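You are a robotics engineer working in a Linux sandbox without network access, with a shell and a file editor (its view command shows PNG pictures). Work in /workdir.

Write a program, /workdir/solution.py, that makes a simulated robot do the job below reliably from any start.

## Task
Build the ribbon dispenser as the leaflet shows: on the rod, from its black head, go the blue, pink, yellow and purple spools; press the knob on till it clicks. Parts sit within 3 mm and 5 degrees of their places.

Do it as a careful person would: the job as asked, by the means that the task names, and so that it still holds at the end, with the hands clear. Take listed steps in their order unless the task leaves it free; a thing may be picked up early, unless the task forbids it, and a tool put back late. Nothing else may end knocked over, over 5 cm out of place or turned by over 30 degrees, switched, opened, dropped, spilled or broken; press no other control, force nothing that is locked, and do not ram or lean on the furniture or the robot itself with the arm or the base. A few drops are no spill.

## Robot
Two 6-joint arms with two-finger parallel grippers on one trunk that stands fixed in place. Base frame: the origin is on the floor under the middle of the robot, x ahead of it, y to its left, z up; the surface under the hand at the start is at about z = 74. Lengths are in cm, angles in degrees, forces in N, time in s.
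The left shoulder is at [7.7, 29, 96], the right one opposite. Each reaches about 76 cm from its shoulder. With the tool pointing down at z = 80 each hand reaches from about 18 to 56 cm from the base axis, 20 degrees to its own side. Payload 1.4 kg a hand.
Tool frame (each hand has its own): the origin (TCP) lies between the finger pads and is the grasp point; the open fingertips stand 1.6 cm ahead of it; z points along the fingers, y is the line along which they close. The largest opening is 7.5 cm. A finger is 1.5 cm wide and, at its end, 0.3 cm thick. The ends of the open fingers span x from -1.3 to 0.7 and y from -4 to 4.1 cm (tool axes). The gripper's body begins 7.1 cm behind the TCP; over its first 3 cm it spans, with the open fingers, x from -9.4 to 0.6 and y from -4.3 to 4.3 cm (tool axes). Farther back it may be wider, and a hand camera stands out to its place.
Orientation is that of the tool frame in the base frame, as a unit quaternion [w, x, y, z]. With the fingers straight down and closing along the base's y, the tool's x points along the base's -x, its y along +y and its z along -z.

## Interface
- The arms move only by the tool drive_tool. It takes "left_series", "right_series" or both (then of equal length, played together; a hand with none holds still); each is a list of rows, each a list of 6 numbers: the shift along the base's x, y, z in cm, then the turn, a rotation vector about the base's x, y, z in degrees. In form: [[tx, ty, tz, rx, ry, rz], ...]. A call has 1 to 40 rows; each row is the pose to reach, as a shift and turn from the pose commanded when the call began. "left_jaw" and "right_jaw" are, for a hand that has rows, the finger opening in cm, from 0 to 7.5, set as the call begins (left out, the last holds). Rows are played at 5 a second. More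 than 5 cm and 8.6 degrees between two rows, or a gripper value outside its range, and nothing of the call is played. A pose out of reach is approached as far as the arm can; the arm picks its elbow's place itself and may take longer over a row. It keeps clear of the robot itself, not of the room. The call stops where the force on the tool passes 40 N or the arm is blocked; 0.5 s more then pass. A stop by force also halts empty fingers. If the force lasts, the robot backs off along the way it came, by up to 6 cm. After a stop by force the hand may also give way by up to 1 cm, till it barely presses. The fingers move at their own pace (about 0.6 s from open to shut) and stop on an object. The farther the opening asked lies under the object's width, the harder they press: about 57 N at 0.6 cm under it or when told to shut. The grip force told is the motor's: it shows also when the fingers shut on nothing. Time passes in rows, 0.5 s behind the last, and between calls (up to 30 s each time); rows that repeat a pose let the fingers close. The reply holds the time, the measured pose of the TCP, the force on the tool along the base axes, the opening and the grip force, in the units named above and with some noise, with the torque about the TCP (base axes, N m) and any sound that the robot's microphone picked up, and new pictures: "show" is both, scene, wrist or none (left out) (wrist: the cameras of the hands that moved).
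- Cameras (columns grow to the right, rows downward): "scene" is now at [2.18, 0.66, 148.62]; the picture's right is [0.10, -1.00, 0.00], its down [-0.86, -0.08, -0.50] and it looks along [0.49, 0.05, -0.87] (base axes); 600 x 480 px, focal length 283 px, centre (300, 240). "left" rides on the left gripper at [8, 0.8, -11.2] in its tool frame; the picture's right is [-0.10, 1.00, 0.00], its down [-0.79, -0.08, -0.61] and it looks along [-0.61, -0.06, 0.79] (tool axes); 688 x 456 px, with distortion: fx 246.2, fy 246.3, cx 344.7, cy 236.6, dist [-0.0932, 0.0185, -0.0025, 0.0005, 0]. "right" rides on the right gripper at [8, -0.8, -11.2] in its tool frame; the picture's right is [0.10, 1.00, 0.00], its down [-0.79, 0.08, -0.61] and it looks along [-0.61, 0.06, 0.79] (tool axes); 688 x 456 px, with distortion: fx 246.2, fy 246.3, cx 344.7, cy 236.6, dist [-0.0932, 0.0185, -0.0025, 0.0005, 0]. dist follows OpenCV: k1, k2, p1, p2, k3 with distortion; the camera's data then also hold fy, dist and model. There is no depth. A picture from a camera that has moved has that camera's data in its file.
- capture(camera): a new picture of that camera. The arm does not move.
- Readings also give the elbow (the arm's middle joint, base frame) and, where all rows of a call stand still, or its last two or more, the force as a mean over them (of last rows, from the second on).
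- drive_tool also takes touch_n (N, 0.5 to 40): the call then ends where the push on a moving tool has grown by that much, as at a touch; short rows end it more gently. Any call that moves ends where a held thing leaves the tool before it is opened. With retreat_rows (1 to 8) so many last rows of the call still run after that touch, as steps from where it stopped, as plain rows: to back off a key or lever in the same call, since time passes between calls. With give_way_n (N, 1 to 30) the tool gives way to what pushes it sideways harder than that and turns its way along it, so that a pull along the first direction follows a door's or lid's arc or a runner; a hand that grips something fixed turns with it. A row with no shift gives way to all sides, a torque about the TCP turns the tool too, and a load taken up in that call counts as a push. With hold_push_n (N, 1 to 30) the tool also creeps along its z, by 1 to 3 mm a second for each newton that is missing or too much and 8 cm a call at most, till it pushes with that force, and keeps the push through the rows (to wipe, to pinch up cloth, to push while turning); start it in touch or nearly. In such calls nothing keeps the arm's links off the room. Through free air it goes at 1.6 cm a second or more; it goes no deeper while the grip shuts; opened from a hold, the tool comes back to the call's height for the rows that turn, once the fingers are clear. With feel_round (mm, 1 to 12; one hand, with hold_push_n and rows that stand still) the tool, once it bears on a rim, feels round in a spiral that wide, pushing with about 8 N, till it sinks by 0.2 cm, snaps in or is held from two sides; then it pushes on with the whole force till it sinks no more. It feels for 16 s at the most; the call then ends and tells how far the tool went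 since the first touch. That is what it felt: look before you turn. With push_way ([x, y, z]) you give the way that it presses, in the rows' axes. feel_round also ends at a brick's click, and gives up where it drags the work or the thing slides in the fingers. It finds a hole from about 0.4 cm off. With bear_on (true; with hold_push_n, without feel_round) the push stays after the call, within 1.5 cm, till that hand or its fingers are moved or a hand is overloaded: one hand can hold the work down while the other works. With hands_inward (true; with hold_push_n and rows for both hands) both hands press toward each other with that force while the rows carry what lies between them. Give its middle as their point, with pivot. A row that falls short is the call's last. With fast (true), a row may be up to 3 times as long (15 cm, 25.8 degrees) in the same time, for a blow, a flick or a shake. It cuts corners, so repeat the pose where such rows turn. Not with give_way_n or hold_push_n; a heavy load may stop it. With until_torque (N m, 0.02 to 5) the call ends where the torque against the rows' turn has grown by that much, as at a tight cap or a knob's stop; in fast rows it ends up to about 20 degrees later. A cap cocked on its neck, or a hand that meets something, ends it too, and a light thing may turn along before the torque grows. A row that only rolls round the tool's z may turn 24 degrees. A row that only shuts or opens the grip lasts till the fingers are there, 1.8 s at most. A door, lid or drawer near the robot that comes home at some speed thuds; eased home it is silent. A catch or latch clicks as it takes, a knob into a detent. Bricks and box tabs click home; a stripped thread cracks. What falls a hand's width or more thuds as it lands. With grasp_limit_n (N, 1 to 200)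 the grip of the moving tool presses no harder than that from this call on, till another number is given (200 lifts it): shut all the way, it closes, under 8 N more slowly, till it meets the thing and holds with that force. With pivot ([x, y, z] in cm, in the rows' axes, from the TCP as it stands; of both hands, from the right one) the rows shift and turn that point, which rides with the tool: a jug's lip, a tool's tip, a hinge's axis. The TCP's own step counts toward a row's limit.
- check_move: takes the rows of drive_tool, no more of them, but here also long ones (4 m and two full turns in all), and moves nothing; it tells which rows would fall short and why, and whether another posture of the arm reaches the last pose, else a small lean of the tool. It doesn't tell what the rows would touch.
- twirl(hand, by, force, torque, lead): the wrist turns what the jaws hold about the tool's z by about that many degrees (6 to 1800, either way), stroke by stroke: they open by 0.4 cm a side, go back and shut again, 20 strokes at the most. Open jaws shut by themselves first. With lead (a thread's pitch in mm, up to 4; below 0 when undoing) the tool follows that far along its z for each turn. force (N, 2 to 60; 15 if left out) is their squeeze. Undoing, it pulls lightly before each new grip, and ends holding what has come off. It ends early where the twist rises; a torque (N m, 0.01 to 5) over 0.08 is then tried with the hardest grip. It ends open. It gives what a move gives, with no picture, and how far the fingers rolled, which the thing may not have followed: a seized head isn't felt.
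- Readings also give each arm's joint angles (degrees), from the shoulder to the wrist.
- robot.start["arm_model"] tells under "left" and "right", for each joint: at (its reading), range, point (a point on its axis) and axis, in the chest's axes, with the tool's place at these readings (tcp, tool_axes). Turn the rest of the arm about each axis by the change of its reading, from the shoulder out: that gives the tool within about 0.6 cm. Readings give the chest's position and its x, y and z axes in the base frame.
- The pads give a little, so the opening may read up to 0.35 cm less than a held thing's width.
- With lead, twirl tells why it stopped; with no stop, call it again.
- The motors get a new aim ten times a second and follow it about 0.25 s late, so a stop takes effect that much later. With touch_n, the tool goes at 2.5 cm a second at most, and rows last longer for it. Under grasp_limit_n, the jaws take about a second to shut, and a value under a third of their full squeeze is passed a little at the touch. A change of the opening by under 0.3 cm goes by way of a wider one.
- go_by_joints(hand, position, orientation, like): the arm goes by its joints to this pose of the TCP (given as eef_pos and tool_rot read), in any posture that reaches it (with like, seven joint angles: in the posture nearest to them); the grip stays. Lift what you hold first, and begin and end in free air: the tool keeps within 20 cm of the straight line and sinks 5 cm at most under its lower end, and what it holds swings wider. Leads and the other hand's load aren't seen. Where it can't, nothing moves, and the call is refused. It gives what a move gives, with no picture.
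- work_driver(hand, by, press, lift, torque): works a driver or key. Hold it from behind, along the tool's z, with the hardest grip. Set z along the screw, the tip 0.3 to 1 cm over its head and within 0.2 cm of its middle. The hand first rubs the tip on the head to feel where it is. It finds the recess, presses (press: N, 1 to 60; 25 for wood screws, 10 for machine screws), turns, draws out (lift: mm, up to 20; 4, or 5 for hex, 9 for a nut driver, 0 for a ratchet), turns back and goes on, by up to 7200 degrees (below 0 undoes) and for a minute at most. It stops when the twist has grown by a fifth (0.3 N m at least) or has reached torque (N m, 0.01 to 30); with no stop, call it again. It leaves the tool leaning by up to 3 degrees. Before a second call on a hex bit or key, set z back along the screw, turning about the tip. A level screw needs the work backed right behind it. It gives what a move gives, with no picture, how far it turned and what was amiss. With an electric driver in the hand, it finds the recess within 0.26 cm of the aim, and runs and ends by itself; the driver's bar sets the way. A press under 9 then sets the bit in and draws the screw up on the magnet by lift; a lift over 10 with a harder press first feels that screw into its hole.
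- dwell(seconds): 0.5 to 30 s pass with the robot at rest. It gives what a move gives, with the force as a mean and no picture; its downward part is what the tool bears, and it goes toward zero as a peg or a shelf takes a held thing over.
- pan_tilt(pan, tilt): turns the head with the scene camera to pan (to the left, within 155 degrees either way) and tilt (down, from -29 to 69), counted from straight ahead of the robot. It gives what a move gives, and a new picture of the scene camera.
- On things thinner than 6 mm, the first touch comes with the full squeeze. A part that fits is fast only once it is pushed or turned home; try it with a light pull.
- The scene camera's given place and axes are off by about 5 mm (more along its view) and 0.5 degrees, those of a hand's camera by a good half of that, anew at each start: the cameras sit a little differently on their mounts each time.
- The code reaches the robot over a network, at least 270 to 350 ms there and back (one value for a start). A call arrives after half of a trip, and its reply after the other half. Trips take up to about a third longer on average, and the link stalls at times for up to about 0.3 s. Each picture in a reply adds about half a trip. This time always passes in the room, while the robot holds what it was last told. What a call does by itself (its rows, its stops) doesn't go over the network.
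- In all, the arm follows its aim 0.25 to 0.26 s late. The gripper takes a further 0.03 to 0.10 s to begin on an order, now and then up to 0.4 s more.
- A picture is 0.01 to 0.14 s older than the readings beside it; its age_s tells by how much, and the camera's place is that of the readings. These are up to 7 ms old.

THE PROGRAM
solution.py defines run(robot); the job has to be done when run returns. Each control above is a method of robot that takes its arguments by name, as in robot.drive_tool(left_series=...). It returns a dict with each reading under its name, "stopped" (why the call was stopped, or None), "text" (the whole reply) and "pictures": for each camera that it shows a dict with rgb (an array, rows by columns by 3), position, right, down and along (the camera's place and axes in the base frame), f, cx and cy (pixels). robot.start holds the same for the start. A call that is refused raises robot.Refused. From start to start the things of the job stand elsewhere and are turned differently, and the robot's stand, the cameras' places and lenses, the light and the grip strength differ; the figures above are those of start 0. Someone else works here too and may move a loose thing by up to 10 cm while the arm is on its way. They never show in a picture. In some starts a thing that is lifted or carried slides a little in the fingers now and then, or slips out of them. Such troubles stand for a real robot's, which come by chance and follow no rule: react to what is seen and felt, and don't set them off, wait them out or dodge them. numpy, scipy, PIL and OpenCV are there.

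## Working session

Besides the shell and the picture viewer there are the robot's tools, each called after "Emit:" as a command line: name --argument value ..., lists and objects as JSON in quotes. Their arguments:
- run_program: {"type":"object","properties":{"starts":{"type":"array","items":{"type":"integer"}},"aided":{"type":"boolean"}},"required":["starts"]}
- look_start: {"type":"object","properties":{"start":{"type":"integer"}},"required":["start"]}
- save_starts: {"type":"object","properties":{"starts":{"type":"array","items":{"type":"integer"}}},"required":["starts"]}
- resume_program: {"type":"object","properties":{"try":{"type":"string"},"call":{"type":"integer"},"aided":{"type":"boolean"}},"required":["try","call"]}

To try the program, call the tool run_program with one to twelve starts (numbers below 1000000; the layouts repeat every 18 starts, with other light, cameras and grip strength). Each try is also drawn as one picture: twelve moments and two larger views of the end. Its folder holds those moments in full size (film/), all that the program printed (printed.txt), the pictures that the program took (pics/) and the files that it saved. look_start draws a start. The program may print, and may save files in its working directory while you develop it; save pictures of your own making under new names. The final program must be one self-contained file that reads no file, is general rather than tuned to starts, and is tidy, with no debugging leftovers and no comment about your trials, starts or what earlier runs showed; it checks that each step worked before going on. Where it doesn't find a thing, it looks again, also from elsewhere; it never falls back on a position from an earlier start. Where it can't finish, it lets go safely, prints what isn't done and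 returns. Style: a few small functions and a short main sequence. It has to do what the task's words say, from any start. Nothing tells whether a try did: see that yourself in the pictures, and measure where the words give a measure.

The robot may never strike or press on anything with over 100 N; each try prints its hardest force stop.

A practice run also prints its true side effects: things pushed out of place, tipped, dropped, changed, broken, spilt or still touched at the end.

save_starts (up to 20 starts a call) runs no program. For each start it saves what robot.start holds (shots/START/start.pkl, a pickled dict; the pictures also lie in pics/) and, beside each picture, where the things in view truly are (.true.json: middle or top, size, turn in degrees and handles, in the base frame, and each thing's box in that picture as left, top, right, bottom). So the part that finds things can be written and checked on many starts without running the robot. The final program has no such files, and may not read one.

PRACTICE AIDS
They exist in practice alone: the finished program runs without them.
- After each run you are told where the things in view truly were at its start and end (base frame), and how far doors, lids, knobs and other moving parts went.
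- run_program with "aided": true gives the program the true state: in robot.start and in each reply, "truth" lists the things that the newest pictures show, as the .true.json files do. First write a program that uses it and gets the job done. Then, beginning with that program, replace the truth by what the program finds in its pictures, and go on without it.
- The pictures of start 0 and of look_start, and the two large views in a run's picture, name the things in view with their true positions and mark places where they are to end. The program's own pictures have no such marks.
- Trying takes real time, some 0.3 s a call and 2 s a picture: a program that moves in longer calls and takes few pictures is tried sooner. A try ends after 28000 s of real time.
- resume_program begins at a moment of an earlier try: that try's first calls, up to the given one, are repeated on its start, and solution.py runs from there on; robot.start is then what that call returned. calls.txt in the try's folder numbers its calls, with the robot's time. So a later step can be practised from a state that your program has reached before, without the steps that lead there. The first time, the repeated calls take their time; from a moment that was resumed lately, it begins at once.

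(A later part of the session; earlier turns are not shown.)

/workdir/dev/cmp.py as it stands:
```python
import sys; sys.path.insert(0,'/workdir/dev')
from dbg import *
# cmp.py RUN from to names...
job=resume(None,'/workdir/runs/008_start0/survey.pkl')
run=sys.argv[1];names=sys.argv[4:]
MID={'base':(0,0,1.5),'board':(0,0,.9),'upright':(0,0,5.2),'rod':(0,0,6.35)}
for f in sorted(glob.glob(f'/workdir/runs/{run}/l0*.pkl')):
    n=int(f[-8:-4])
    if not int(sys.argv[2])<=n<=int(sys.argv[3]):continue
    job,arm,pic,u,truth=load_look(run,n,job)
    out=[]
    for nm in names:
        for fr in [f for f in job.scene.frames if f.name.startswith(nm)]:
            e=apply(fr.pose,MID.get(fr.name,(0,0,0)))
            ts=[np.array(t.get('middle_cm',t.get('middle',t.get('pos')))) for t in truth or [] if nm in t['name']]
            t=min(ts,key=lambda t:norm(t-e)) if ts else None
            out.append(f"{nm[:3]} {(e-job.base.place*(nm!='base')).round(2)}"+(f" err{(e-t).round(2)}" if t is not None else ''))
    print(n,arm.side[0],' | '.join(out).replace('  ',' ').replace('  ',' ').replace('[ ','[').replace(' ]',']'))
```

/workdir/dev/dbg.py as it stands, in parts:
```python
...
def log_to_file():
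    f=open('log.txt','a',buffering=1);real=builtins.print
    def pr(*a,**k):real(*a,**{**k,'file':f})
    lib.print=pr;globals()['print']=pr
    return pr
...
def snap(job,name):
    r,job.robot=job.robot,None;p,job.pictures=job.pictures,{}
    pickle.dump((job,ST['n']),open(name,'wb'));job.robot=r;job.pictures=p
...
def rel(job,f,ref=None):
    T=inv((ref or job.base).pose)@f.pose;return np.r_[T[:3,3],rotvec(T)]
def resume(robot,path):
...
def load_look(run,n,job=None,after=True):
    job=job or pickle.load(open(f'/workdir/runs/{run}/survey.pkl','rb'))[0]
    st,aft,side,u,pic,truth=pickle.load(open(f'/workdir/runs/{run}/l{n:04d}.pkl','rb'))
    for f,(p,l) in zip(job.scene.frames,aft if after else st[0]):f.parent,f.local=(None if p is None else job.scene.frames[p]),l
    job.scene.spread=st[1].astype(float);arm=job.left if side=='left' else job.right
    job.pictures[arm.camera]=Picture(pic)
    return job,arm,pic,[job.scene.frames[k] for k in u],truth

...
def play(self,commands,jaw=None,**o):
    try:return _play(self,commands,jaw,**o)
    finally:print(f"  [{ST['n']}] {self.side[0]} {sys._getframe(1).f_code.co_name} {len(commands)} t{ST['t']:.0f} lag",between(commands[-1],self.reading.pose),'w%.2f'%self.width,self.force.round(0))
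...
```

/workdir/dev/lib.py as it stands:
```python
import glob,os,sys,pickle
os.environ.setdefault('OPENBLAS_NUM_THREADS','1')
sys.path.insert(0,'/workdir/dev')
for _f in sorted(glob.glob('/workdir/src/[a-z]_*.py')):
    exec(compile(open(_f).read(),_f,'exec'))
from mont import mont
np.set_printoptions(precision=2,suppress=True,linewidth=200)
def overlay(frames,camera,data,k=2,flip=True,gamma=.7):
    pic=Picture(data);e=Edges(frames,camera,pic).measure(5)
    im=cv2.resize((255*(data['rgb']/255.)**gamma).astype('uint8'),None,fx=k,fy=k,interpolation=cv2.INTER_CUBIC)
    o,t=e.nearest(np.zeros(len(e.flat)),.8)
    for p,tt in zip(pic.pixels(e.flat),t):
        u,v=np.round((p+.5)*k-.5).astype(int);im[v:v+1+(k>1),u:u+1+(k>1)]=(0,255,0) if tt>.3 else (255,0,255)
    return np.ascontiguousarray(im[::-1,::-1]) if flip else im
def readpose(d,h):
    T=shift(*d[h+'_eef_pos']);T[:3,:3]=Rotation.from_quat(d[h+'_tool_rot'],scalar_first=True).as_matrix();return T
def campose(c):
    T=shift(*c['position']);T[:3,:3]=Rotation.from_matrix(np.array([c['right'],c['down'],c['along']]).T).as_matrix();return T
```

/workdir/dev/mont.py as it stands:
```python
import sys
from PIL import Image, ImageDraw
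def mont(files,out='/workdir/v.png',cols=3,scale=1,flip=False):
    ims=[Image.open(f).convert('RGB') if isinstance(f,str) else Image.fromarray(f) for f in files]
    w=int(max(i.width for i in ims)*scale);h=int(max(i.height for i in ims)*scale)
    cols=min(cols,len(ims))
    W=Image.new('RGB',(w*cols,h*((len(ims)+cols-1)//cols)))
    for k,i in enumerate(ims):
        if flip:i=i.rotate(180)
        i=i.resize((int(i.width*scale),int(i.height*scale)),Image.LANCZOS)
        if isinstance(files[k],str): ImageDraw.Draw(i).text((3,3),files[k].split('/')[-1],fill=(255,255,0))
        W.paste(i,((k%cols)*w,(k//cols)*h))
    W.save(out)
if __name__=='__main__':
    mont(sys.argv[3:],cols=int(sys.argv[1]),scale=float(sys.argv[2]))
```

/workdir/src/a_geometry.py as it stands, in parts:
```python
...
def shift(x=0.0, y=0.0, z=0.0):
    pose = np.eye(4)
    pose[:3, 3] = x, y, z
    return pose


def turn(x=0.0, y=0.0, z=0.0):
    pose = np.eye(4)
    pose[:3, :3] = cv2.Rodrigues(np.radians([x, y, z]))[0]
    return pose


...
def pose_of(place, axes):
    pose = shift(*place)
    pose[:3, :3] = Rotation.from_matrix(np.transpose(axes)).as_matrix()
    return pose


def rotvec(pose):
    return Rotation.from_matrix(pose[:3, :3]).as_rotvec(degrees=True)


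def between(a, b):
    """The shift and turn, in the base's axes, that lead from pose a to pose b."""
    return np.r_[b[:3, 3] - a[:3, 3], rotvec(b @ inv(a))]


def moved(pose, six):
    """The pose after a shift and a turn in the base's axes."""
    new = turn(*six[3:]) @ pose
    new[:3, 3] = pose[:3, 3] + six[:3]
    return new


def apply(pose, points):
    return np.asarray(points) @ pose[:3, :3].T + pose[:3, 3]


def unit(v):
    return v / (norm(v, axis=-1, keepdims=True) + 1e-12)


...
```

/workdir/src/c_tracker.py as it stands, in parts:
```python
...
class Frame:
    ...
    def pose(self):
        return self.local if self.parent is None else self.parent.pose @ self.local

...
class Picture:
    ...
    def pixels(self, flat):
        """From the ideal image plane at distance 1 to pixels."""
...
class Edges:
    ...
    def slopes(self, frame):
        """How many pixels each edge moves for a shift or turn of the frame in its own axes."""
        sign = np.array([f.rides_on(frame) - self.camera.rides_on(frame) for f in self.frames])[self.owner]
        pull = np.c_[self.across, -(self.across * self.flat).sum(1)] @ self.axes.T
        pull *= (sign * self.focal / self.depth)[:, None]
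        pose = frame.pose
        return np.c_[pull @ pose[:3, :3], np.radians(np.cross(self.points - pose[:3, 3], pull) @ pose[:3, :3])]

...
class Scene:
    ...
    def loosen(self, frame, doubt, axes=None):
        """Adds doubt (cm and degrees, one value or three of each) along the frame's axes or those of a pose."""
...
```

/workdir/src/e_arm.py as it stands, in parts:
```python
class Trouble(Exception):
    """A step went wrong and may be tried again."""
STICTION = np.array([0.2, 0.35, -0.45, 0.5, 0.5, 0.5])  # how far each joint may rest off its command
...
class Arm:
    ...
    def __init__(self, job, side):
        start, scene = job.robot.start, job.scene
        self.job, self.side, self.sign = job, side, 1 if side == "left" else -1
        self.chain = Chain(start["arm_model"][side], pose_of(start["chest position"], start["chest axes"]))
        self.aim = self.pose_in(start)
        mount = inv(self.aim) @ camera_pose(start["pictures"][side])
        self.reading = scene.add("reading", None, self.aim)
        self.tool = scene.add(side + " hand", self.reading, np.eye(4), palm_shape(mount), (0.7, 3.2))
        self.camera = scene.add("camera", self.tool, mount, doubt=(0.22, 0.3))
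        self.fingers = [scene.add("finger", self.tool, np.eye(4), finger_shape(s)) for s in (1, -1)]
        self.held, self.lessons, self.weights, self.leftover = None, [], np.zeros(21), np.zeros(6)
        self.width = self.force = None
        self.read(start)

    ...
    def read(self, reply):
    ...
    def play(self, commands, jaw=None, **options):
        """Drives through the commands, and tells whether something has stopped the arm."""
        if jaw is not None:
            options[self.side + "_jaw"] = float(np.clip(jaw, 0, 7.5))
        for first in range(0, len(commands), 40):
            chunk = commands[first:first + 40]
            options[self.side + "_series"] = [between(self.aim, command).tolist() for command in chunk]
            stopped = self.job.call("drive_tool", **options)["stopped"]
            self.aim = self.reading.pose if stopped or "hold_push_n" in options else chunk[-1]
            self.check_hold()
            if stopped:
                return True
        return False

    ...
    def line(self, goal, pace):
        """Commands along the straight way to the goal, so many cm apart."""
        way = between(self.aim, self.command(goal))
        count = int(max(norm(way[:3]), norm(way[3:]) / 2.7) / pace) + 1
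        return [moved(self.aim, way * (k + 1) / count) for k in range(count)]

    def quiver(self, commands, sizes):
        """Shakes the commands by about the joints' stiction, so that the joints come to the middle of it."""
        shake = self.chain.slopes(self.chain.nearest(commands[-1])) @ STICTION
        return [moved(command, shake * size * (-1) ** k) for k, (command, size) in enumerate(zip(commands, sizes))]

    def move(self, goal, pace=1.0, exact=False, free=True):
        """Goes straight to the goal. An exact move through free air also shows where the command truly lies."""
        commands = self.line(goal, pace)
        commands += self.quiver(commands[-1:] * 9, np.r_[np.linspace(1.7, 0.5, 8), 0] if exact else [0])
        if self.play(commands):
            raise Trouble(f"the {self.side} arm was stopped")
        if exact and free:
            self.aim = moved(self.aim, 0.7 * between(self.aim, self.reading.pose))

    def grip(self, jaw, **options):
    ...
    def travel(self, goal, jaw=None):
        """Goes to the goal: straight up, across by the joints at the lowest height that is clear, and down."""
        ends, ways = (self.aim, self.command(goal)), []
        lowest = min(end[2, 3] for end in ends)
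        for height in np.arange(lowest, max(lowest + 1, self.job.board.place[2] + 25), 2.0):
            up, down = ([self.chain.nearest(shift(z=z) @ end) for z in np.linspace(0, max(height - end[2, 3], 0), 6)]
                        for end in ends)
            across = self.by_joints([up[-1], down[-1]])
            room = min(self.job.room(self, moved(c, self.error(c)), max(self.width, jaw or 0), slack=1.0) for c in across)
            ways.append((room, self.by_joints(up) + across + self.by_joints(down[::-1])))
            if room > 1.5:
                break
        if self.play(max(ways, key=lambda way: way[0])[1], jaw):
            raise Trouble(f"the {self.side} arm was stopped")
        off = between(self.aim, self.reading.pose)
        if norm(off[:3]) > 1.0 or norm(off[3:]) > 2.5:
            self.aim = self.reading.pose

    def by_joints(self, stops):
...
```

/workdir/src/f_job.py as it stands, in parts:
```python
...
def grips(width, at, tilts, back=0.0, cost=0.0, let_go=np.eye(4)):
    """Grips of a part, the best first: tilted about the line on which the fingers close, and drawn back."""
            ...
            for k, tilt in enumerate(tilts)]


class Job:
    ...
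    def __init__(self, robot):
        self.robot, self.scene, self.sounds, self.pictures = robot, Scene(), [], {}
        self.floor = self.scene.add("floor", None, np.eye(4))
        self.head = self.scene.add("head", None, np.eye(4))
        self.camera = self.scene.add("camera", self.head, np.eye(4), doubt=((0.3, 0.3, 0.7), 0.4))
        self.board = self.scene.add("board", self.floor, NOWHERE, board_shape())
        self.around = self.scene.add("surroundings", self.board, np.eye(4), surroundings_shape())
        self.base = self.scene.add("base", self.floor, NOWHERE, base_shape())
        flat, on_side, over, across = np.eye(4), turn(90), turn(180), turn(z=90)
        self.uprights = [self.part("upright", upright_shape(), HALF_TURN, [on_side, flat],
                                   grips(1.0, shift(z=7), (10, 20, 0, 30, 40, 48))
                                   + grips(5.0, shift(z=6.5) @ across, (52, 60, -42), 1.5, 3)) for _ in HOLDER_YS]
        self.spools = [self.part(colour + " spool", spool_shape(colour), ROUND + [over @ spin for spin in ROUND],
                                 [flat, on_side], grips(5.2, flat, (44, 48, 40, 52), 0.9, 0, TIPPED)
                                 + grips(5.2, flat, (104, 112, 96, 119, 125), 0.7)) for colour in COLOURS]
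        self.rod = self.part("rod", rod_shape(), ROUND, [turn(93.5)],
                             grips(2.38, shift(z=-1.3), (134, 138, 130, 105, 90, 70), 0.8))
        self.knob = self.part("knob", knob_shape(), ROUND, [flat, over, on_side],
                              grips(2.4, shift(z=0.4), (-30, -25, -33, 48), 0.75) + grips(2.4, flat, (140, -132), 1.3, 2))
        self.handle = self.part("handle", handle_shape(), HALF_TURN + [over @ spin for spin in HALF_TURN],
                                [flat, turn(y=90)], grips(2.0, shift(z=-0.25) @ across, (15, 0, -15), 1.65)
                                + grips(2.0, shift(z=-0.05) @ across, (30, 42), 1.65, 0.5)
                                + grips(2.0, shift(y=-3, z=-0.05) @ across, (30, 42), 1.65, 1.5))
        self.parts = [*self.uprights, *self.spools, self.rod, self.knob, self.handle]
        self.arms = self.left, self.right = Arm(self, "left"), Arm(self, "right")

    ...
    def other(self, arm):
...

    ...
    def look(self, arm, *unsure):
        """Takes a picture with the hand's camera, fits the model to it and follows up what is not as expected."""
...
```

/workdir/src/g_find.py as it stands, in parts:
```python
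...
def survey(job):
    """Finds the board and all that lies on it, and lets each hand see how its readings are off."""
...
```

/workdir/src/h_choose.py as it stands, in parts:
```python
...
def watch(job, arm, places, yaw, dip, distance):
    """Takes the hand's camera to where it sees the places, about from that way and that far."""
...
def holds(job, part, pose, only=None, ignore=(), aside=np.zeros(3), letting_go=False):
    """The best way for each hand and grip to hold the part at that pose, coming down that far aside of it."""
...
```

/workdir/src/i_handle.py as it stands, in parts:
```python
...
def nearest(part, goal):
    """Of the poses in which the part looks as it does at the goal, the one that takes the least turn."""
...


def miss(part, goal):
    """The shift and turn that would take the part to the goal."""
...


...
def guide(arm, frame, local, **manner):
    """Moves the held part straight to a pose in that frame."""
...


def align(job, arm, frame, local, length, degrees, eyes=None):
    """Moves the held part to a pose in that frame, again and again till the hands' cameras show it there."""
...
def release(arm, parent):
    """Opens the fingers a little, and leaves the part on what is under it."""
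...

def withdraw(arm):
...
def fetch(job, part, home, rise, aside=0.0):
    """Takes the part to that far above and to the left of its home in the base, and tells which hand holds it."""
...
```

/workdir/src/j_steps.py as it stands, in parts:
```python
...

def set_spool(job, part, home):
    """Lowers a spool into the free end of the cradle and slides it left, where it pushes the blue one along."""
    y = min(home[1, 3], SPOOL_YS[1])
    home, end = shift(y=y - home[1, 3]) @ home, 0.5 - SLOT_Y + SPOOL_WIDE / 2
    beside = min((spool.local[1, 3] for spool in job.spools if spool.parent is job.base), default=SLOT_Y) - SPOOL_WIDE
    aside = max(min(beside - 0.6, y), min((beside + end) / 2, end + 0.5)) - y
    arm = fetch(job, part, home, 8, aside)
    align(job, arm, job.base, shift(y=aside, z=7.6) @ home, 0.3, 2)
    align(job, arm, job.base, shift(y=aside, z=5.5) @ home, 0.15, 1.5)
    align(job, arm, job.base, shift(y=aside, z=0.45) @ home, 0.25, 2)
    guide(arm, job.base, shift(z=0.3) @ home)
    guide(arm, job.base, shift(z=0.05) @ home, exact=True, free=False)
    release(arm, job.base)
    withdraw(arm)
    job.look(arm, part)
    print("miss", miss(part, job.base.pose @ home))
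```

```bash
cd /workdir && sed -i "s/t.get('middle_cm',t.get('middle',t.get('pos')))/t['centre']/" dev/cmp.py && python3 dev/cmp.py 014_start0 120 220 base blue pink yellow | sed -E 's/([^0-9])0\./\1./g'
```

```text
121 r bas [45.26 -.01 76.09] err[.26 -.01 -.01] | blu [.01 1.36 5.17] err[.26 .05 .06] | pin [-7.63 -15.99 1.33] err[.13 -. .02] | yel [.86 -16.02 1.32] err[.12 -.03 .02]
123 r bas [45.26 . 76.09] err[.26 . -.01] | blu [. 1.36 5.17] | pin [-7.64 -16.  1.33] err[.12 . .03] | yel [.85 -16.04 1.32] err[.12 -.04 .01]
126 r bas [45.23 -. 76.1] err[.23 -. -.] | blu [-. 1.36 5.15] err[.23 .06 .05] | pin [-7.55 -14.46 5.31] err[.08 .14 .21] | yel [.88 -16.03 1.32] err[.11 -.04 .01]
128 r bas [45.23 . 76.1] err[.23 . -.] | blu [-.01 1.36 5.15] err[.22 .06 .05] | pin [-7.77 -14.68 3.25] err[.06 .13 .15] | yel [.88 -16.04 1.32] err[.11 -.04 .01]
132 r bas [45.23 -. 76.1] err[.23 -. -.] | blu [-. 1.39 5.13] err[.23 .08 .03] | pin [-6.95 -15.01 2.64] err[.07 -.01 .03] | yel [.89 -16.03 1.32] err[.11 -.04 .02]
136 r bas [45.23 . 76.1] err[.23 . -.] | blu [.01 1.39 5.13] err[.24 .09 .02] | pin [. -1.99 13.36] err[.23 .01 .16] | yel [.88 -16.04 1.32] err[.11 -.03 .02]
138 r bas [45.23 -. 76.09] err[.23 -. -.01] | blu [.01 1.39 5.13] err[.24 .09 .02] | pin [-.09 -1.71 12.76] err[.23 -.01 .16] | yel [.88 -16.03 1.32] err[.11 -.03 .02]
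140 r bas [45.22 -. 76.09] err[.22 -. -.01] | blu [.01 1.39 5.13] err[.23 .09 .02] | pin [.01 -1.89 10.66] err[.23 .01 .16] | yel [.89 -16.03 1.32] err[.11 -.03 .02]
142 r bas [45.22 -.01 76.09] err[.22 -.01 -.01] | blu [.01 1.39 5.14] err[.23 .08 .03] | pin [-.09 -1.95 5.29] err[.23 -.06 .09] | yel [.89 -16.02 1.32] err[.11 -.03 .02]
144 r bas [45.23 -.01 76.09] err[.23 -.01 -.01] | blu [.01 1.4 5.15] err[.25 -.02 .05] | pin [.05 -1.85 5.8] err[.18 -.06 .1] | yel [.88 -16.02 1.32] err[.11 -.03 .02]
149 r bas [45.23 -.04 76.09] err[.23 -.04 -.01] | blu [.02 1.4 5.16] err[.25 -2.94 .05] | pin [-.02 1.23 5.2] err[.21 -.01 .09] | yel [.88 -15.99 1.32] err[.11 -.03 .02]
151 r bas [45.22 -.03 76.09] err[.22 -.03 -.01] | blu [.02 1.4 5.15] | pin [-.02 1.23 5.2] err[.2 -. .09] | yel [.88 -15.99 1.32] err[.1 -.02 .02]
153 r bas [45.22 -.02 76.09] err[.22 -.02 -.01] | blu [.02 1.4 5.16] | pin [-.02 1.23 5.2] err[.2 .01 .09] | yel [.89 -16.01 1.33] err[.11 -.02 .02]
158 r bas [45.22 -.03 76.09] err[.22 -.03 -.01] | blu [.02 1.4 5.16] | pin [-.02 1.23 5.2] err[.2 . .09] | yel [.46 -14.05 5.07] err[.08 -.07 .06]
160 r bas [45.22 -.02 76.09] err[.22 -.02 -.01] | blu [.02 1.4 5.16] | pin [-.02 1.23 5.2] err[.2 .01 .09] | yel [.5 -14.36 3.21] err[.12 -.08 .]
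164 r bas [45.24 -.03 76.09] err[.24 -.03 -.01] | blu [.02 1.4 5.16] | pin [-.02 1.23 5.2] err[.22 -. .09] | yel [.48 -14.88 2.71] err[.02 -.01 .1]
169 r bas [45.25 -.03 76.09] err[.25 -.03 -.01] | blu [.02 1.4 5.16] | pin [-.02 1.22 5.2] err[.23 -.01 .09] | yel [-.31 -1.95 13.01] err[.14 .02 .1]
171 r bas [45.24 -.04 76.09] err[.24 -.04 -.01] | blu [.02 1.4 5.16] | pin [-.01 1.21 5.19] err[.23 -.03 .09] | yel [-.06 -1.93 12.77] err[.18 -.07 .16]
173 r bas [45.23 -.04 76.09] err[.23 -.04 -.01] | blu [.02 1.4 5.16] | pin [-.02 1.21 5.19] err[.22 -.02 .08] | yel [-.04 -1.9 10.67] err[.19 -.04 .16]
175 r bas [45.22 -.05 76.09] err[.22 -.05 -.01] | blu [.02 1.39 5.15] err[.24 -2.95 .04] | pin [-.02 1.21 5.16] err[.2 .07 .05] | yel [-.06 -2.19 5.43] err[.16 -.03 .12]
177 r bas [45.23 -.05 76.09] err[.23 -.05 -.01] | blu [.01 1.4 5.15] err[.24 -2.95 .04] | pin [-.02 1.2 5.18] err[.21 -.14 .07] | yel [-.04 -1.91 5.49] err[.19 -.06 .08]
182 r bas [45.22 -.04 76.09] err[.22 -.04 -.01] | blu [.01 1.37 5.14] err[.24 -2.97 .03] | pin [-.02 1.22 5.17] err[.2 -.52 .06] | yel [-.02 -1.39 5.19] err[.2 -.03 .08]
185 r bas [45.22 -.06 76.09] err[.22 -.06 -.01] | blu [.01 1.37 5.14] | pin [-.02 1.22 5.17] err[.19 -.54 .06] | yel [-.02 -1.39 5.19] err[.2 -.05 .08]
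187 r bas [45.22 -.06 76.09] err[.22 -.06 -.01] | blu [.01 1.37 5.14] | pin [-.02 1.22 5.17] err[.19 -.54 .06] | yel [-.02 -1.39 5.19] err[.2 -.05 .08]
191 r bas [45.22 -.05 76.09] err[.22 -.05 -.01] | blu [.01 1.37 5.14] | pin [-.02 1.22 5.17] err[.2 -.53 .06] | yel [-.02 -1.39 5.19] err[.2 -.04 .08]
193 r bas [45.23 -.05 76.09] err[.23 -.05 -.01] | blu [.01 1.37 5.14] | pin [-.02 1.22 5.17] err[.2 -.53 .06] | yel [-.02 -1.39 5.19] err[.2 -.04 .08]
197 r bas [45.22 -.06 76.09] err[.22 -.06 -.01] | blu [.01 1.37 5.14] | pin [-.02 1.22 5.17] err[.2 -.53 .06] | yel [-.02 -1.39 5.19] err[.2 -.05 .08]
201 r bas [45.21 -.04 76.09] err[.21 -.04 -.01] | blu [.01 1.37 5.14] | pin [-.03 1.22 5.17] err[.19 -.52 .06] | yel [-.02 -1.38 5.19] err[.19 -.03 .08]
203 r bas [45.21 -.05 76.09] err[.21 -.05 -.01] | blu [.01 1.37 5.14] | pin [-.03 1.22 5.17] err[.19 -.52 .06] | yel [-.02 -1.38 5.19] err[.19 -.02 .08]
205 r bas [45.21 -.05 76.09] err[.21 -.05 -.01] | blu [.01 1.37 5.14] err[.22 -2.97 .03] | pin [-.03 1.22 5.17] err[.19 -.52 .06] | yel [-.02 -1.38 5.19] err[.19 -.03 .08]
207 r bas [45.22 -.05 76.09] err[.22 -.05 -.01] | blu [.01 1.37 5.14] err[.23 -2.98 .03] | pin [-.03 1.22 5.17] err[.19 -.53 .06] | yel [-.02 -1.38 5.19] err[.2 -.03 .08]
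209 r bas [45.21 -.04 76.09] err[.21 -.04 -.01] | blu [.01 1.37 5.14] err[.22 -2.97 .04] | pin [-.03 1.22 5.17] err[.18 -.52 .07] | yel [-.02 -1.38 5.19] err[.19 -.02 .08]
211 r bas [45.22 -.05 76.09] err[.22 -.05 -.01] | blu [.01 1.37 5.15] err[.23 -2.98 .04] | pin [-.01 1.23 5.22] err[.2 -.52 .11] | yel [-.05 -1.39 5.28] err[.16 -.35 .17]
213 r bas [45.23 -.06 76.09] err[.23 -.06 -.01] | blu [.02 1.37 5.15] err[.25 -2.98 .04] | pin [-.02 1.25 5.28] err[.22 -.5 .17] | yel [-.04 -1.38 5.32] err[.19 -.54 .22]
218 r bas [45.24 -.06 76.09] err[.24 -.06 -.01] | blu [.02 1.38 5.16] err[.26 -2.98 .05] | pin [-.02 1.3 5.32] err[.22 -.45 .21] | yel [-.04 -1.33 5.34] err[.2 -.39 .23]
```

```bash
cd /workdir && python3 - <<'E'
p='src/f_job.py';s=open(p).read()
s=s.replace("grips(5.2, flat, (104, 112, 96, 119, 125), 0.7)","grips(5.2, shift(z=-0.5), (108, 115, 100, 92, 122, 128), 1.0)")
s=s.replace("grips(2.38, shift(z=-1.3), (134, 138, 130, 105, 90, 70), 0.8))","grips(2.38, shift(z=-1.3), (134, 138, 130, 105, 90, 70), 0.8)\n                             + grips(2.38, shift(z=-1.1), (-100, -90), 0.8, 2))")
open(p,'w').write(s)

p='src/e_arm.py';s=open(p).read()
s=s.replace("self.width = self.force = None","self.width, self.force, self.checks = None, None, 0")
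s=s.replace('''            self.aim = self.reading.pose if stopped or "hold_push_n" in options else chunk[-1]
''','''            self.aim = chunk[-1]
            off = between(self.aim, self.reading.pose)
            if stopped or "hold_push_n" in options or norm(off[:3]) > 1.0 or norm(off[3:]) > 2.5:
                self.aim, self.checks = self.reading.pose, 0
''')
s=s.replace('''        off = between(self.aim, self.reading.pose)
        if norm(off[:3]) > 1.0 or norm(off[3:]) > 2.5:
            self.aim = self.reading.pose
''','')
s=s.replace('''            self.aim = moved(self.aim, 0.7 * between(self.aim, self.reading.pose))
''','''            self.checks = min(self.checks + 1, 6)
            self.aim = moved(self.aim, between(self.aim, self.reading.pose) / (self.checks + 0.2))

    def wriggle(self, goal):
        """Creeps to the goal and trembles to all sides on the way, so that a held thing finds into a hole."""
        commands = self.line(goal, 0.07)
        commands += commands[-1:] * 5
        sizes = self.job.scene.random.uniform(0.6, 1.9, (len(commands), 6))
        sizes[-4:] = np.array([[1.1], [0.8], [0.5], [0]])
        if self.play(self.quiver(commands, sizes)):
            raise Trouble(f"the {self.side} arm was stopped")
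''')
s=s.replace('''        shake = self.chain.slopes(self.chain.nearest(commands[-1])) @ STICTION
        return [moved(command, shake * size * (-1) ** k) for k, (command, size) in enumerate(zip(commands, sizes))]''','''        slopes = self.chain.slopes(self.chain.nearest(commands[-1]))
        return [moved(command, slopes @ (STICTION * sizes[k]) * (-1) ** k) for k, command in enumerate(commands)]''')
open(p,'w').write(s)

p='src/j_steps.py';s=open(p).read()
a=s.index("def set_spool")
s=s[:a]+'''def unsettle(job, share=1.0):
    """Allows for a touch: the base slides, the uprights lean in their slots, and the spools slide in the cradle."""
    job.scene.loosen(job.base, (np.array([0.15, 0.3, 0]) * share, (0, 0, share)))
    for part in job.parts:
        if part.parent is job.base and part in job.uprights:
            job.scene.loosen(part, ((0.02, 0, 0.01), (2.5, 0.1, 0.3)), part.pose @ shift(z=0.7))
        elif part.parent is job.base:
            job.scene.loosen(part, ((0.01, 0.2, 0.01), 0.3), moved(job.base.pose, np.r_[part.place - job.base.place, 0, 0, 0]))


def set_spool(job, part, home):
    """Lowers a spool into the free end of the cradle and slides it left, where it pushes the blue one along."""
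    y, seated = min(home[1, 3], SPOOL_YS[1]), [spool for spool in job.spools if spool.parent is job.base]
    home, beside = shift(y=y - home[1, 3]) @ home, min((spool.local[1, 3] for spool in seated), default=SLOT_Y)
    aside = np.clip(beside - SPOOL_WIDE - 0.7, -4.25, y) - y
    above = max(aside, -3.6 - y)
    arm = fetch(job, part, home, 7.8, above)
    align(job, arm, job.base, shift(y=above, z=5.8) @ home, 0.3, 2)
    if above > aside:
        align(job, arm, job.base, shift(y=aside, z=5.5) @ home, 0.15, 1.5)
    align(job, arm, job.base, shift(y=aside, z=0.45) @ home, 0.3, 2)
    guide(arm, job.base, shift(z=0.15) @ home, exact=True, free=False)
    release(arm, job.base)
    withdraw(arm)
    for pusher, pushed in itertools.pairwise([part, *seated[::-1]]):
        pushed.local = shift(y=max(pusher.local[1, 3] + SPOOL_WIDE - pushed.local[1, 3], 0)) @ pushed.local
    unsettle(job, 0.3)
    job.look(arm, part)
    print("miss", miss(part, job.base.pose @ home))


def axle(job, out=0.0):
    """The rod's pose on the line through both holes, with its head that far from the left upright."""
    right, left = sorted((apply(part.local, HOLE_Z * Z) for part in job.uprights), key=lambda hole: hole[1])
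    way = unit(right - left)
    return job.base.pose @ pose_of(left - (0.5 + out) * way, [np.cross(Z, way), Z, way])


def feed(job, arm, out, front, fine):
    """Moves the rod along the axle, and tells how far the point at front along it is from where it should be."""
    goal = nearest(job.rod, axle(job, out)) @ inv(job.rod.local)
    if fine:
        arm.wriggle(goal)
    else:
        arm.move(goal, 0.5, exact=True, free=out > ROD_END)
    unsettle(job)
    job.scene.loosen(job.rod, (0.02, (0.05, 0.3, 0.05)), arm.tool.pose)
    for eye in (job.other(arm), arm):
        job.look(eye, job.base)
    off = apply(inv(axle(job, out)) @ job.rod.pose, front * Z) - front * Z
    print("feed", out, off, miss(job.rod, axle(job, out))[3:], job.base.local[:3, 3])
    return off


def set_rod(job, part, home):
    arm = fetch(job, part, home, 0, ROD_END + 1.5)
    helper, yaw = job.other(arm), rotvec(job.base.pose)[2]
    watch(job, helper, apply(job.base.pose, [(-2.6, SLOT_Y, AXIS_Z), (-0.5, 9, AXIS_Z), (-0.5, 12, AXIS_Z)]), yaw, 25, 21)
    job.look(helper, part)
    for _ in range(4):
        if norm(feed(job, arm, ROD_END + 0.5, ROD_END, False)[:2]) < 0.1:
            break
    for out in (13.7, 12.7):
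        feed(job, arm, out, ROD_STEP, True)
'''
open(p,'w').write(s)
E
cat > solution.py <<'E'
import sys; sys.path.insert(0,'/workdir/dev')
from dbg import *
def run(robot):
    log_to_file()
    job=resume(robot,'/workdir/runs/014_start0/sp3.pkl')
    for s,y in zip(job.spools,(4.3,1.7,-1,-4.15)):job.scene.put(s,job.base,job.base.pose@shift(0,y,CRADLE_Z)@turn(90),(.05,1))
    set_rod(job,job.rod,shift(0,6.6,AXIS_Z)@turn(90));snap(job,'rod0.pkl')
E
tail -1 runs/014_start0/calls.txt;python3 - <<'E'
import sys; sys.path.insert(0,'/workdir/dev')
from dbg import *
print(grips(5.2,shift(z=-.5),(108,),1)[0].tool)
E
```

```text
218 658.1 s capture
[[ 0.31  0.    0.95 -0.95]
 [ 0.    1.    0.    0.  ]
 [-0.95  0.    0.31 -0.81]
 [ 0.    0.    0.    1.  ]]
```

Emit:
resume_program --try "014_start0" --call 218 --aided true

```text
start 0: the program crashed; ended at 658 s after 0 calls; force stops 0; side effects: none; picture: runs/015_start0/film.png
truly, at the start (base frame, cm): dispenser upright middle [45.0, 16.5, 80.0], turned -90.0 degrees; dispenser upright middle [45.0, 22.5, 80.0], turned -90.0 degrees; blue ribbon spool middle [46.0, -25.0, 75.9], turned -90.0 degrees; pink ribbon spool middle [37.5, -16.0, 75.9], turned -90.0 degrees; yellow ribbon spool middle [46.0, -16.0, 75.9], turned -90.0 degrees; purple ribbon spool middle [37.5, -25.0, 75.9], turned -90.0 degrees; steel spool rod middle [35.7, 23.1, 76.6], turned 0.0 degrees; dispenser handle middle [35.5, 2.0, 75.2], turned -90.0 degrees; red rod knob middle [35.5, -10.0, 75.5], turned -90.0 degrees; ribbon project board middle [41.5, 0.0, 75.5], turned -90.0 degrees; dispenser base middle [45.0, 0.0, 76.1], turned -90.0 degrees; dispenser leaflet middle [65.4, -4.3, 87.3], turned -89.0 degrees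; red napkin middle [36.4, -49.5, 75.7], its own corners [[42.9, -39.8, 74.5], [38.7, -46.4, 74.0], [28.7, -59.0, 74.1], [40.9, -48.3, 77.8]], 28% lying open; folded cream t-shirt middle [57.3, -49.3, 77.1], turned -89.0 degrees; folded cream t-shirt middle [56.6, -48.8, 75.0], turned -91.0 degrees
truly, at the end (base frame, cm): dispenser upright middle [45.0, -6.2, 80.6], turned -90.0 degrees; dispenser upright middle [45.0, 6.3, 80.6], turned -90.0 degrees; blue ribbon spool middle [45.0, 4.3, 79.7], turned 0.0 degrees; pink ribbon spool middle [45.0, 1.7, 79.7], turned 0.0 degrees; yellow ribbon spool middle [45.0, -1.0, 79.7], turned -180.0 degrees; purple ribbon spool middle [45.0, -4.2, 79.7], turned 0.0 degrees; steel spool rod middle [35.7, 23.1, 76.6], turned 0.0 degrees; dispenser handle middle [35.5, 2.0, 75.2], turned -90.0 degrees; red rod knob middle [35.5, -10.0, 75.5], turned -90.0 degrees; dispenser base middle [45.0, 0.0, 76.1], turned -90.0 degrees; ribbon project board middle [41.5, 0.0, 75.5], turned -90.0 degrees; dispenser leaflet middle [65.4, -4.3, 87.3], turned -89.0 degrees
Traceback (most recent call last):
  File "solution.py", line 7, in run
    set_rod(job,job.rod,shift(0,6.6,AXIS_Z)@turn(90));snap(job,'rod0.pkl')
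    ~~~~~~~^^^^^^^^^^^^^^^^^^^^^^^^^^^^^^^^^^^^^^^^^^
  File "/workdir/src/j_steps.py", line 76, in set_rod
    arm = fetch(job, part, home, 0, ROD_END + 1.5)
  File "/workdir/src/i_handle.py", line 108, in fetch
    raise Trouble(f"no hand has room for the {part.name}")
lib.Trouble: no hand has room for the rod
```

```bash
cd /workdir && cat > /tmp/s.py <<'E'
import sys; sys.path.insert(0,'/workdir/dev')
from dbg import *
job=resume(None,'/workdir/runs/014_start0/sp3.pkl')
print([rel(job,u) for u in job.uprights],rel(job,job.rod,job.board))
p=job.rod;home=job.base.pose@shift(0,6.6,AXIS_Z)@turn(90)
for nm,h in (('st',holds(job,p,p.pose)),('en',holds(job,p,home,aside=16*Y))):
    print(nm,[(a.side[0],n,round(x.cost,1)) for (a,n),x in h.items()])
for g in p.grips:
    sk=apply(g.tool,job.left.fingers[0].skin);sk=sk[np.abs(sk[:,0])<4.6];print(sk[:,2].max().round(2),end=' ')
E
python3 /tmp/s.py
```

```text
[array([-0.09,  6.26,  0.81, -2.76,  0.65,  1.35]), array([-0.03, -6.13,  0.87, -0.17,  0.65,  0.74])] [-5.87 29.48  1.96 89.93  0.24  0.24]
st [('l', 0, np.float64(1.4)), ('l', 1, np.float64(2.4)), ('l', 2, np.float64(1.3)), ('l', 3, np.float64(0.8)), ('l', 4, np.float64(1.1)), ('l', 5, np.float64(4.3)), ('l', 6, np.float64(2.5)), ('l', 7, np.float64(2.4))]
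en []
-0.08 -0.23 0.21 2.71 5.45 10.53 -0.37 -0.42 
```

```bash
cd /workdir && sed -i 's/grips(2.38, shift(z=-1.3), (134, 138, 130, 105, 90, 70), 0.8)/grips(2.38, shift(z=-1.4), (136, 140, 133, 105, 90, 70), 0.8)/' src/f_job.py && sed -i 's/arm = fetch(job, part, home, 0, ROD_END + 1.5)/arm = fetch(job, part, shift(y=0.6) @ home, 0, ROD_END + 1)/' src/j_steps.py
```

```text
(no output)
```

Emit:
resume_program --try "014_start0" --call 218 --aided true

```text
start 0: the program ran to its end; ended at 733 s after 27 calls; force stops 0; side effects: rd rod is still touched; picture: runs/016_start0/film.png
truly, at the start (base frame, cm): dispenser upright middle [45.0, 16.5, 80.0], turned -90.0 degrees; dispenser upright middle [45.0, 22.5, 80.0], turned -90.0 degrees; blue ribbon spool middle [46.0, -25.0, 75.9], turned -90.0 degrees; pink ribbon spool middle [37.5, -16.0, 75.9], turned -90.0 degrees; yellow ribbon spool middle [46.0, -16.0, 75.9], turned -90.0 degrees; purple ribbon spool middle [37.5, -25.0, 75.9], turned -90.0 degrees; steel spool rod middle [35.7, 23.1, 76.6], turned 0.0 degrees; dispenser handle middle [35.5, 2.0, 75.2], turned -90.0 degrees; red rod knob middle [35.5, -10.0, 75.5], turned -90.0 degrees; ribbon project board middle [41.5, 0.0, 75.5], turned -90.0 degrees; dispenser base middle [45.0, 0.0, 76.1], turned -90.0 degrees; dispenser leaflet middle [65.4, -4.3, 87.3], turned -89.0 degrees; red napkin middle [36.4, -49.5, 75.7], its own corners [[42.9, -39.8, 74.5], [38.7, -46.4, 74.0], [28.7, -59.0, 74.1], [40.9, -48.3, 77.8]], 28% lying open; folded cream t-shirt middle [57.3, -49.3, 77.1], turned -89.0 degrees; folded cream t-shirt middle [56.6, -48.8, 75.0], turned -91.0 degrees
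truly, at the end (base frame, cm): dispenser upright middle [45.0, -6.2, 80.6], turned -90.0 degrees; dispenser upright middle [45.1, 5.7, 80.6], turned -90.0 degrees; blue ribbon spool middle [45.0, 3.8, 79.7], turned -1.0 degrees; pink ribbon spool middle [45.0, 1.2, 79.7], turned 1.0 degrees; yellow ribbon spool middle [45.0, -1.4, 79.7], turned -178.0 degrees; purple ribbon spool middle [45.0, -4.2, 79.7], turned 0.0 degrees; steel spool rod middle [45.0, 13.3, 79.8], turned 5.0 degrees; dispenser handle middle [35.5, 2.0, 75.2], turned -90.0 degrees; red rod knob middle [35.5, -10.0, 75.5], turned -90.0 degrees; ribbon project board middle [41.5, 0.0, 75.5], turned -90.0 degrees; dispenser base middle [45.0, 0.0, 76.1], turned -90.0 degrees; dispenser leaflet middle [65.4, -4.3, 87.3], turned -89.0 degrees
```

```bash
cd /workdir && dev/lg 016_start0 | cut -c1-120; python3 dev/cmp.py 016_start0 225 250 base rod upright | sed -E 's/([^0-9])0\./\1./g' | cut -c1-150; cd runs/016_start0; python3 ../../dev/mont.py 2 0.6 $(ls o*.jpg | tail -6 | sed -n '1p;2p;5p;6p')
```

```text
pick rod 
 [219] r travel 40 t669 lag [.14 -.06 -.07 -.59 .02 .19] w6.35 [0 0 0]
 [220] l travel 27 t676 lag [-.23 .05 .01 .36 .52 -.18] w4.00 [0 0 1]
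 [221] look l [-.22 .2 -.01 .39 -.37 -.02] boar 227/.70 base 28/.69 rod 63/.60
 [222] l move 17 t681 lag [-.1 -.06 -.15 -.14 .25 -.18] w4.00 [1 0 -1]
 [223] look l [-.11 -.13 -.05 -.06 .01 -.21] boar 159/.67 base 0/.47 rod 25/.61
 [224] l move 10 t685 lag [.11 .06 .02 .03 -.17 -.14] w4.00 [-1 0 1]
 [225] l grip 2 t686 lag [-.03 .01 .02 .04 -.02 .07] w2.27 [1 1 1]
 [226] l travel 24 t692 lag [.03 .31 .04 .81 .03 0] w2.27 [0 0 0]
 [227] look l [-.05 .01 .13 .07 .3 -.04] boar 164/.67 base 16/.74 rod 19/.88
watch right 
 [229] r travel 49 t706 lag [0 -.02 .13 -.06 .34 -.01] w.63 [0 -1 1]
 [230] look r [-.24 .17 -.09 -.41 -.98 -.08] boar 210/.74 base 191/.50 rod 160/.55
 [231] l move 11 t709 lag [-.01 .17 -.11 .47 .26 .11] w2.27 [0 0 0]
 [232] look r [.02 .01 0 -.06 .11 .01] boar 208/.76 base 195/.53 base 195/.53
 [233] look l [.04 -.06 .06 -.03 -.01 -.02] boar 162/.66 base 19/.80 base 19/.80
feed 15.0 [-.17 -.14 -.13] [-.25 0 .32] [3.45 -.01 -.01]
 [234] l move 10 t714 lag [-.05 .07 -.07 .43 .09 -.09] w2.27 [0 0 0]
 [235] look r [0 0 -.04 .1 .05 -.07] boar 209/.77 base 195/.57 base 195/.57
 [236] look l [.05 .02 .01 .01 .03 .07] boar 162/.67 base 19/.75 base 19/.75
feed 15.0 [-.11 -.23 -.13] [-.4 0 .47] [3.46 0 -.01]
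 [237] l move 10 t718 lag [.06 .03 -.01 .3 -.08 .01] w2.27 [0 -1 -2]
 [238] look r [.01 0 -.01 -.04 .03 .01] boar 210/.76 base 195/.56 base 195/.56
 [239] look l [-.02 -.02 .03 .04 .05 -.02] boar 165/.65 base 22/.76 base 22/.76
feed 15.0 [-.04 -.09 -.03] [-.36 0 .47] [3.45 -.01 -.01]
 [240] l wriggle 24 t725 lag [-.1 0 .07 .11 .13 -.3] w2.27 [-1 0 -1]
 [241] look r [0 .01 -.02 -.04 .02 -.01] boar 213/.78 base 197/.58 base 197/.58
 [242] look l [.03 .03 .01 .05 0 .16] boar 164/.64 base 28/.81 base 28/.81
feed 13.7 [-.24 .08 -.14] [.18 0 .02] [3.46 0 -.01]
 [243] l wriggle 22 t732 lag [-.24 .13 .02 .18 .43 -.07] w2.27 [0 3 1]
 FOLLOW upright 63 .28 .51 [.16 -.03 -.09 1.03 .91 -2.42]
 [244] look r [.01 0 0 -.05 .06 0] boar 216/.78 base 202/.61 base 202/.61
 [245] look l [.05 .02 -.01 .05 .11 .01] boar 165/.62 base 32/.79 base 32/.79
feed 12.7 [-.29 .1 -.59] [-.02 0 .7] [3.47 -.01 -.01]
227 l bas [45.25 -.06 76.09] err[.25 -.06 -.01] | rod [-. 16.53 5.28] err[.45 -.13 -.03] | upr [.01 6.48 6.03] err[.26 .12 .02] | upr [-. -6.12 6.06] 
230 r bas [45.21 -.02 76.09] err[.21 -.02 -.01] | rod [-.15 16.64 5.25] err[.26 .02 .04] | upr [.02 6.34 6.06] err[.24 .03 .05] | upr [. -6.12 6.05] e
232 r bas [45.23 -.01 76.09] err[.23 -.01 -.01] | rod [-.07 15.6 5.13] err[.17 -.01 .12] | upr [.03 6.31 6.06] err[.26 .01 .05] | upr [. -6.17 6.04] e
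233 l bas [45.24 -.02 76.09] err[.24 -.02 -.01] | rod [-.06 15.55 5.18] err[.18 -.07 .07] | upr [.04 6.31 6.07] err[.28 -.01 .06] | upr [. -6.17 6.04]
235 r bas [45.24 -.01 76.09] err[.24 -.01 -.01] | rod [-.06 15.52 5.12] err[.08 -.08 .11] | upr [.03 6.3 6.07] err[.27 -.01 .06] | upr [.02 -6.18 6.03
236 l bas [45.24 -.02 76.09] err[.24 -.02 -.01] | rod [-.02 15.54 5.13] err[.12 -.07 .12] | upr [.03 6.3 6.07] err[.27 -.02 .06] | upr [.02 -6.18 6.03
238 r bas [45.23 -.02 76.09] err[.23 -.02 -.01] | rod [.04 15.47 5.25] err[.17 -.05 .04] | upr [.01 6.3 6.07] err[.24 -.01 .06] | upr [.04 -6.18 6.02]
239 l bas [45.24 -.03 76.09] err[.24 -.03 -.01] | rod [.01 15.45 5.27] err[.15 -.07 .06] | upr [.02 6.3 6.07] err[.26 -.02 .06] | upr [.04 -6.18 6.02]
241 r bas [45.24 -. 76.09] err[.24 -. -.01] | rod [-.22 14.13 5.38] err[.02 -.07 .17] | upr [.04 6.19 6.08] err[.18 .09 .07] | upr [.03 -6.2 6.02] err
242 l bas [45.25 -.01 76.09] err[.25 -.01 -.01] | rod [-.17 14.17 5.37] err[.08 -.04 .16] | upr [.07 6.18 6.07] err[.22 .08 .06] | upr [.03 -6.19 6.02
244 r bas [45.25 -.02 76.09] err[.25 -.02 -.01] | rod [-.28 13.23 5.35] err[-.03 -.08 .14] | upr [.28 5.7 5.95] err[.43 -.02 -.06] | upr [.05 -6.19 6.
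245 l bas [45.26 -.02 76.09] err[.26 -.02 -.01] | rod [-.24 13.25 5.34] err[.02 -.07 .13] | upr [.01 5.76 6.02] err[.18 .03 .01] | upr [.04 -6.19 6.01
```

View /workdir/v.png

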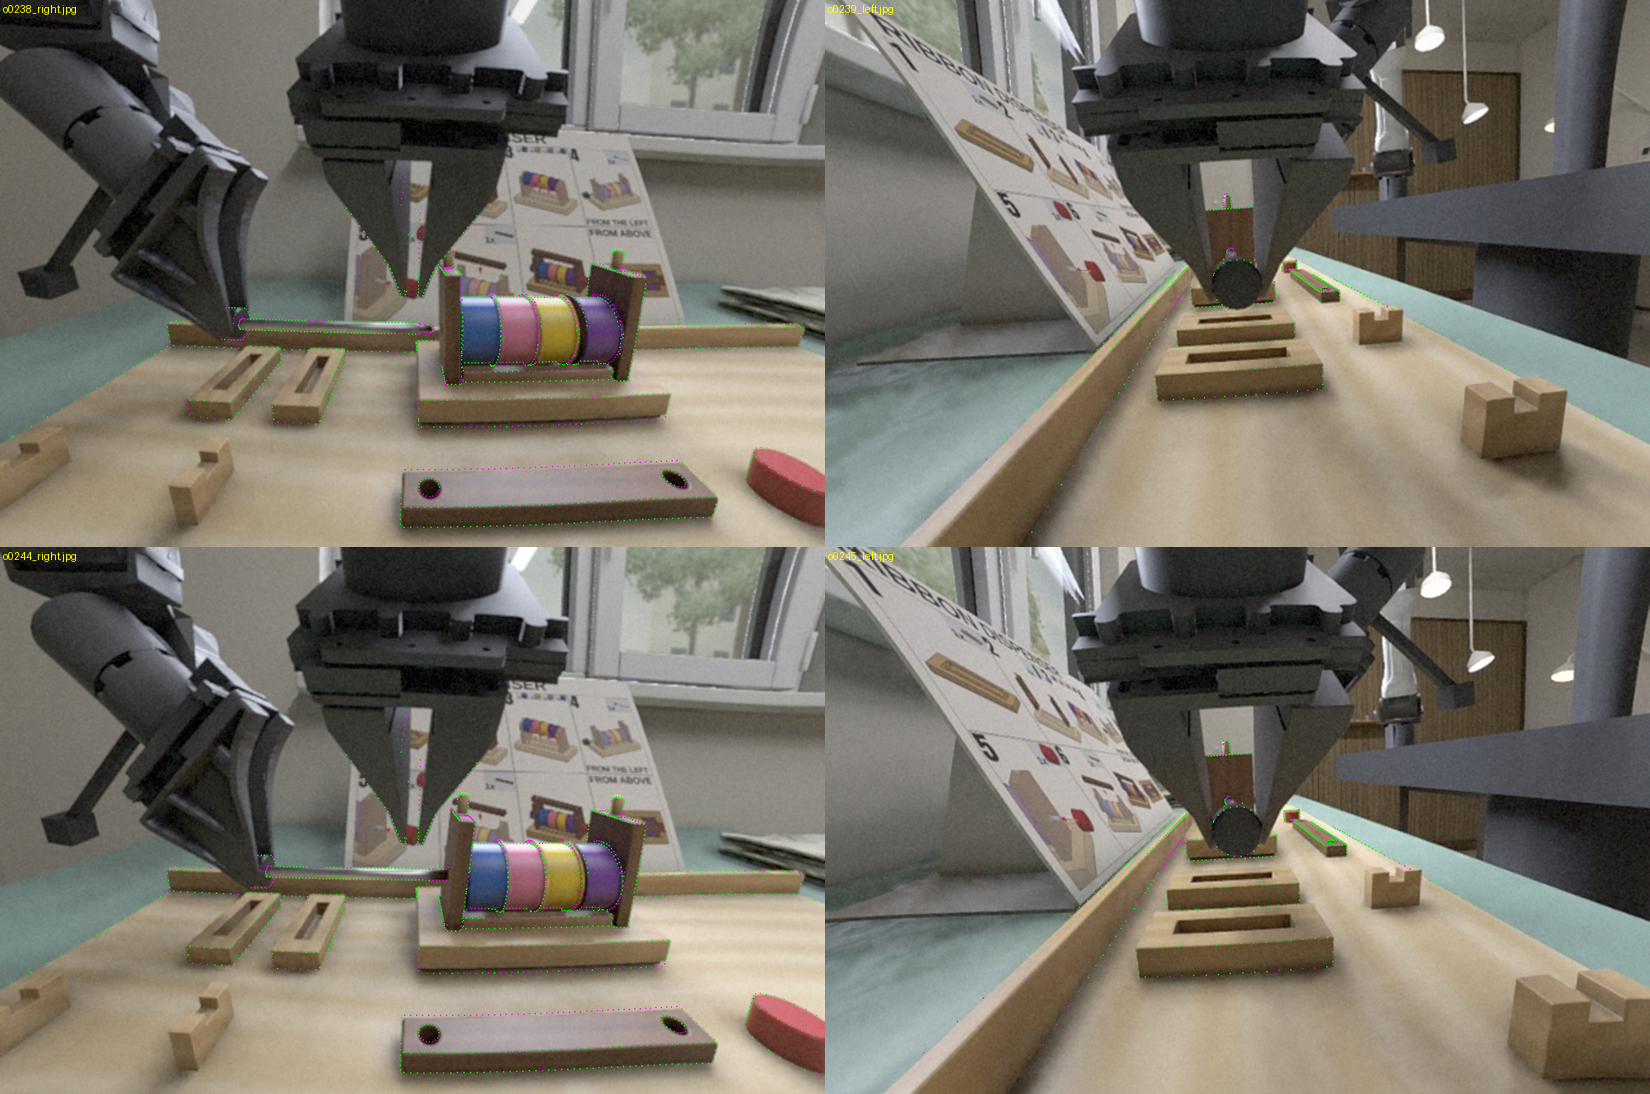

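```bash
cd /workdir && cat > /tmp/r.py <<'E'
import sys; sys.path.insert(0,'/workdir/dev')
from dbg import *
job=resume(None,'/workdir/runs/008_start0/survey.pkl')
ims=[]
for run,n in (('010_start0',105),('010_start0',97),('013_start0',103),('008_start0',85)):
    job,arm,pic,u,truth=load_look(run,n,job)
    P=Picture(pic);P.rgb=pic['rgb'].astype('float32')
    L=shift(65.4,-4.3,87.3)@turn(z=1)@turn(y=25)
    ys=np.arange(-4,-27,-.02);zs=np.arange(-1,-14,-.02)
    g=np.stack([*np.meshgrid(ys,zs)],-1);pts=np.concatenate([np.zeros(g.shape[:2]+(1,)),g],-1)
    s=apply(inv(arm.camera.pose)@L,pts);im=cv2.remap(P.rgb,P.pixels(s[...,:2]/s[...,2:]).astype('float32'),None,cv2.INTER_CUBIC)
    ims.append((255*(im.clip(0,255)/255)**.6).astype('uint8')[...,::-1])
    print([t for t in truth if 'leaf' in t['name']])
cv2.imwrite('/workdir/v.png',cv2.resize(np.vstack([np.hstack(ims[:2]),np.hstack(ims[2:])]),None,fx=.6,fy=.6,interpolation=cv2.INTER_AREA))
pickle.dump(ims,open('/tmp/ims.pkl','wb'))
E
python3 /tmp/r.py | head -1
```

```text
[{'name': 'dispenser leaflet', 'centre': [65.4, -4.3, 87.3], 'size': [42.0, 19.3, 26.5], 'yaw': -89.0, 'tilt': 0, 'foot_top_z': [74.0, 100.5]}]
```

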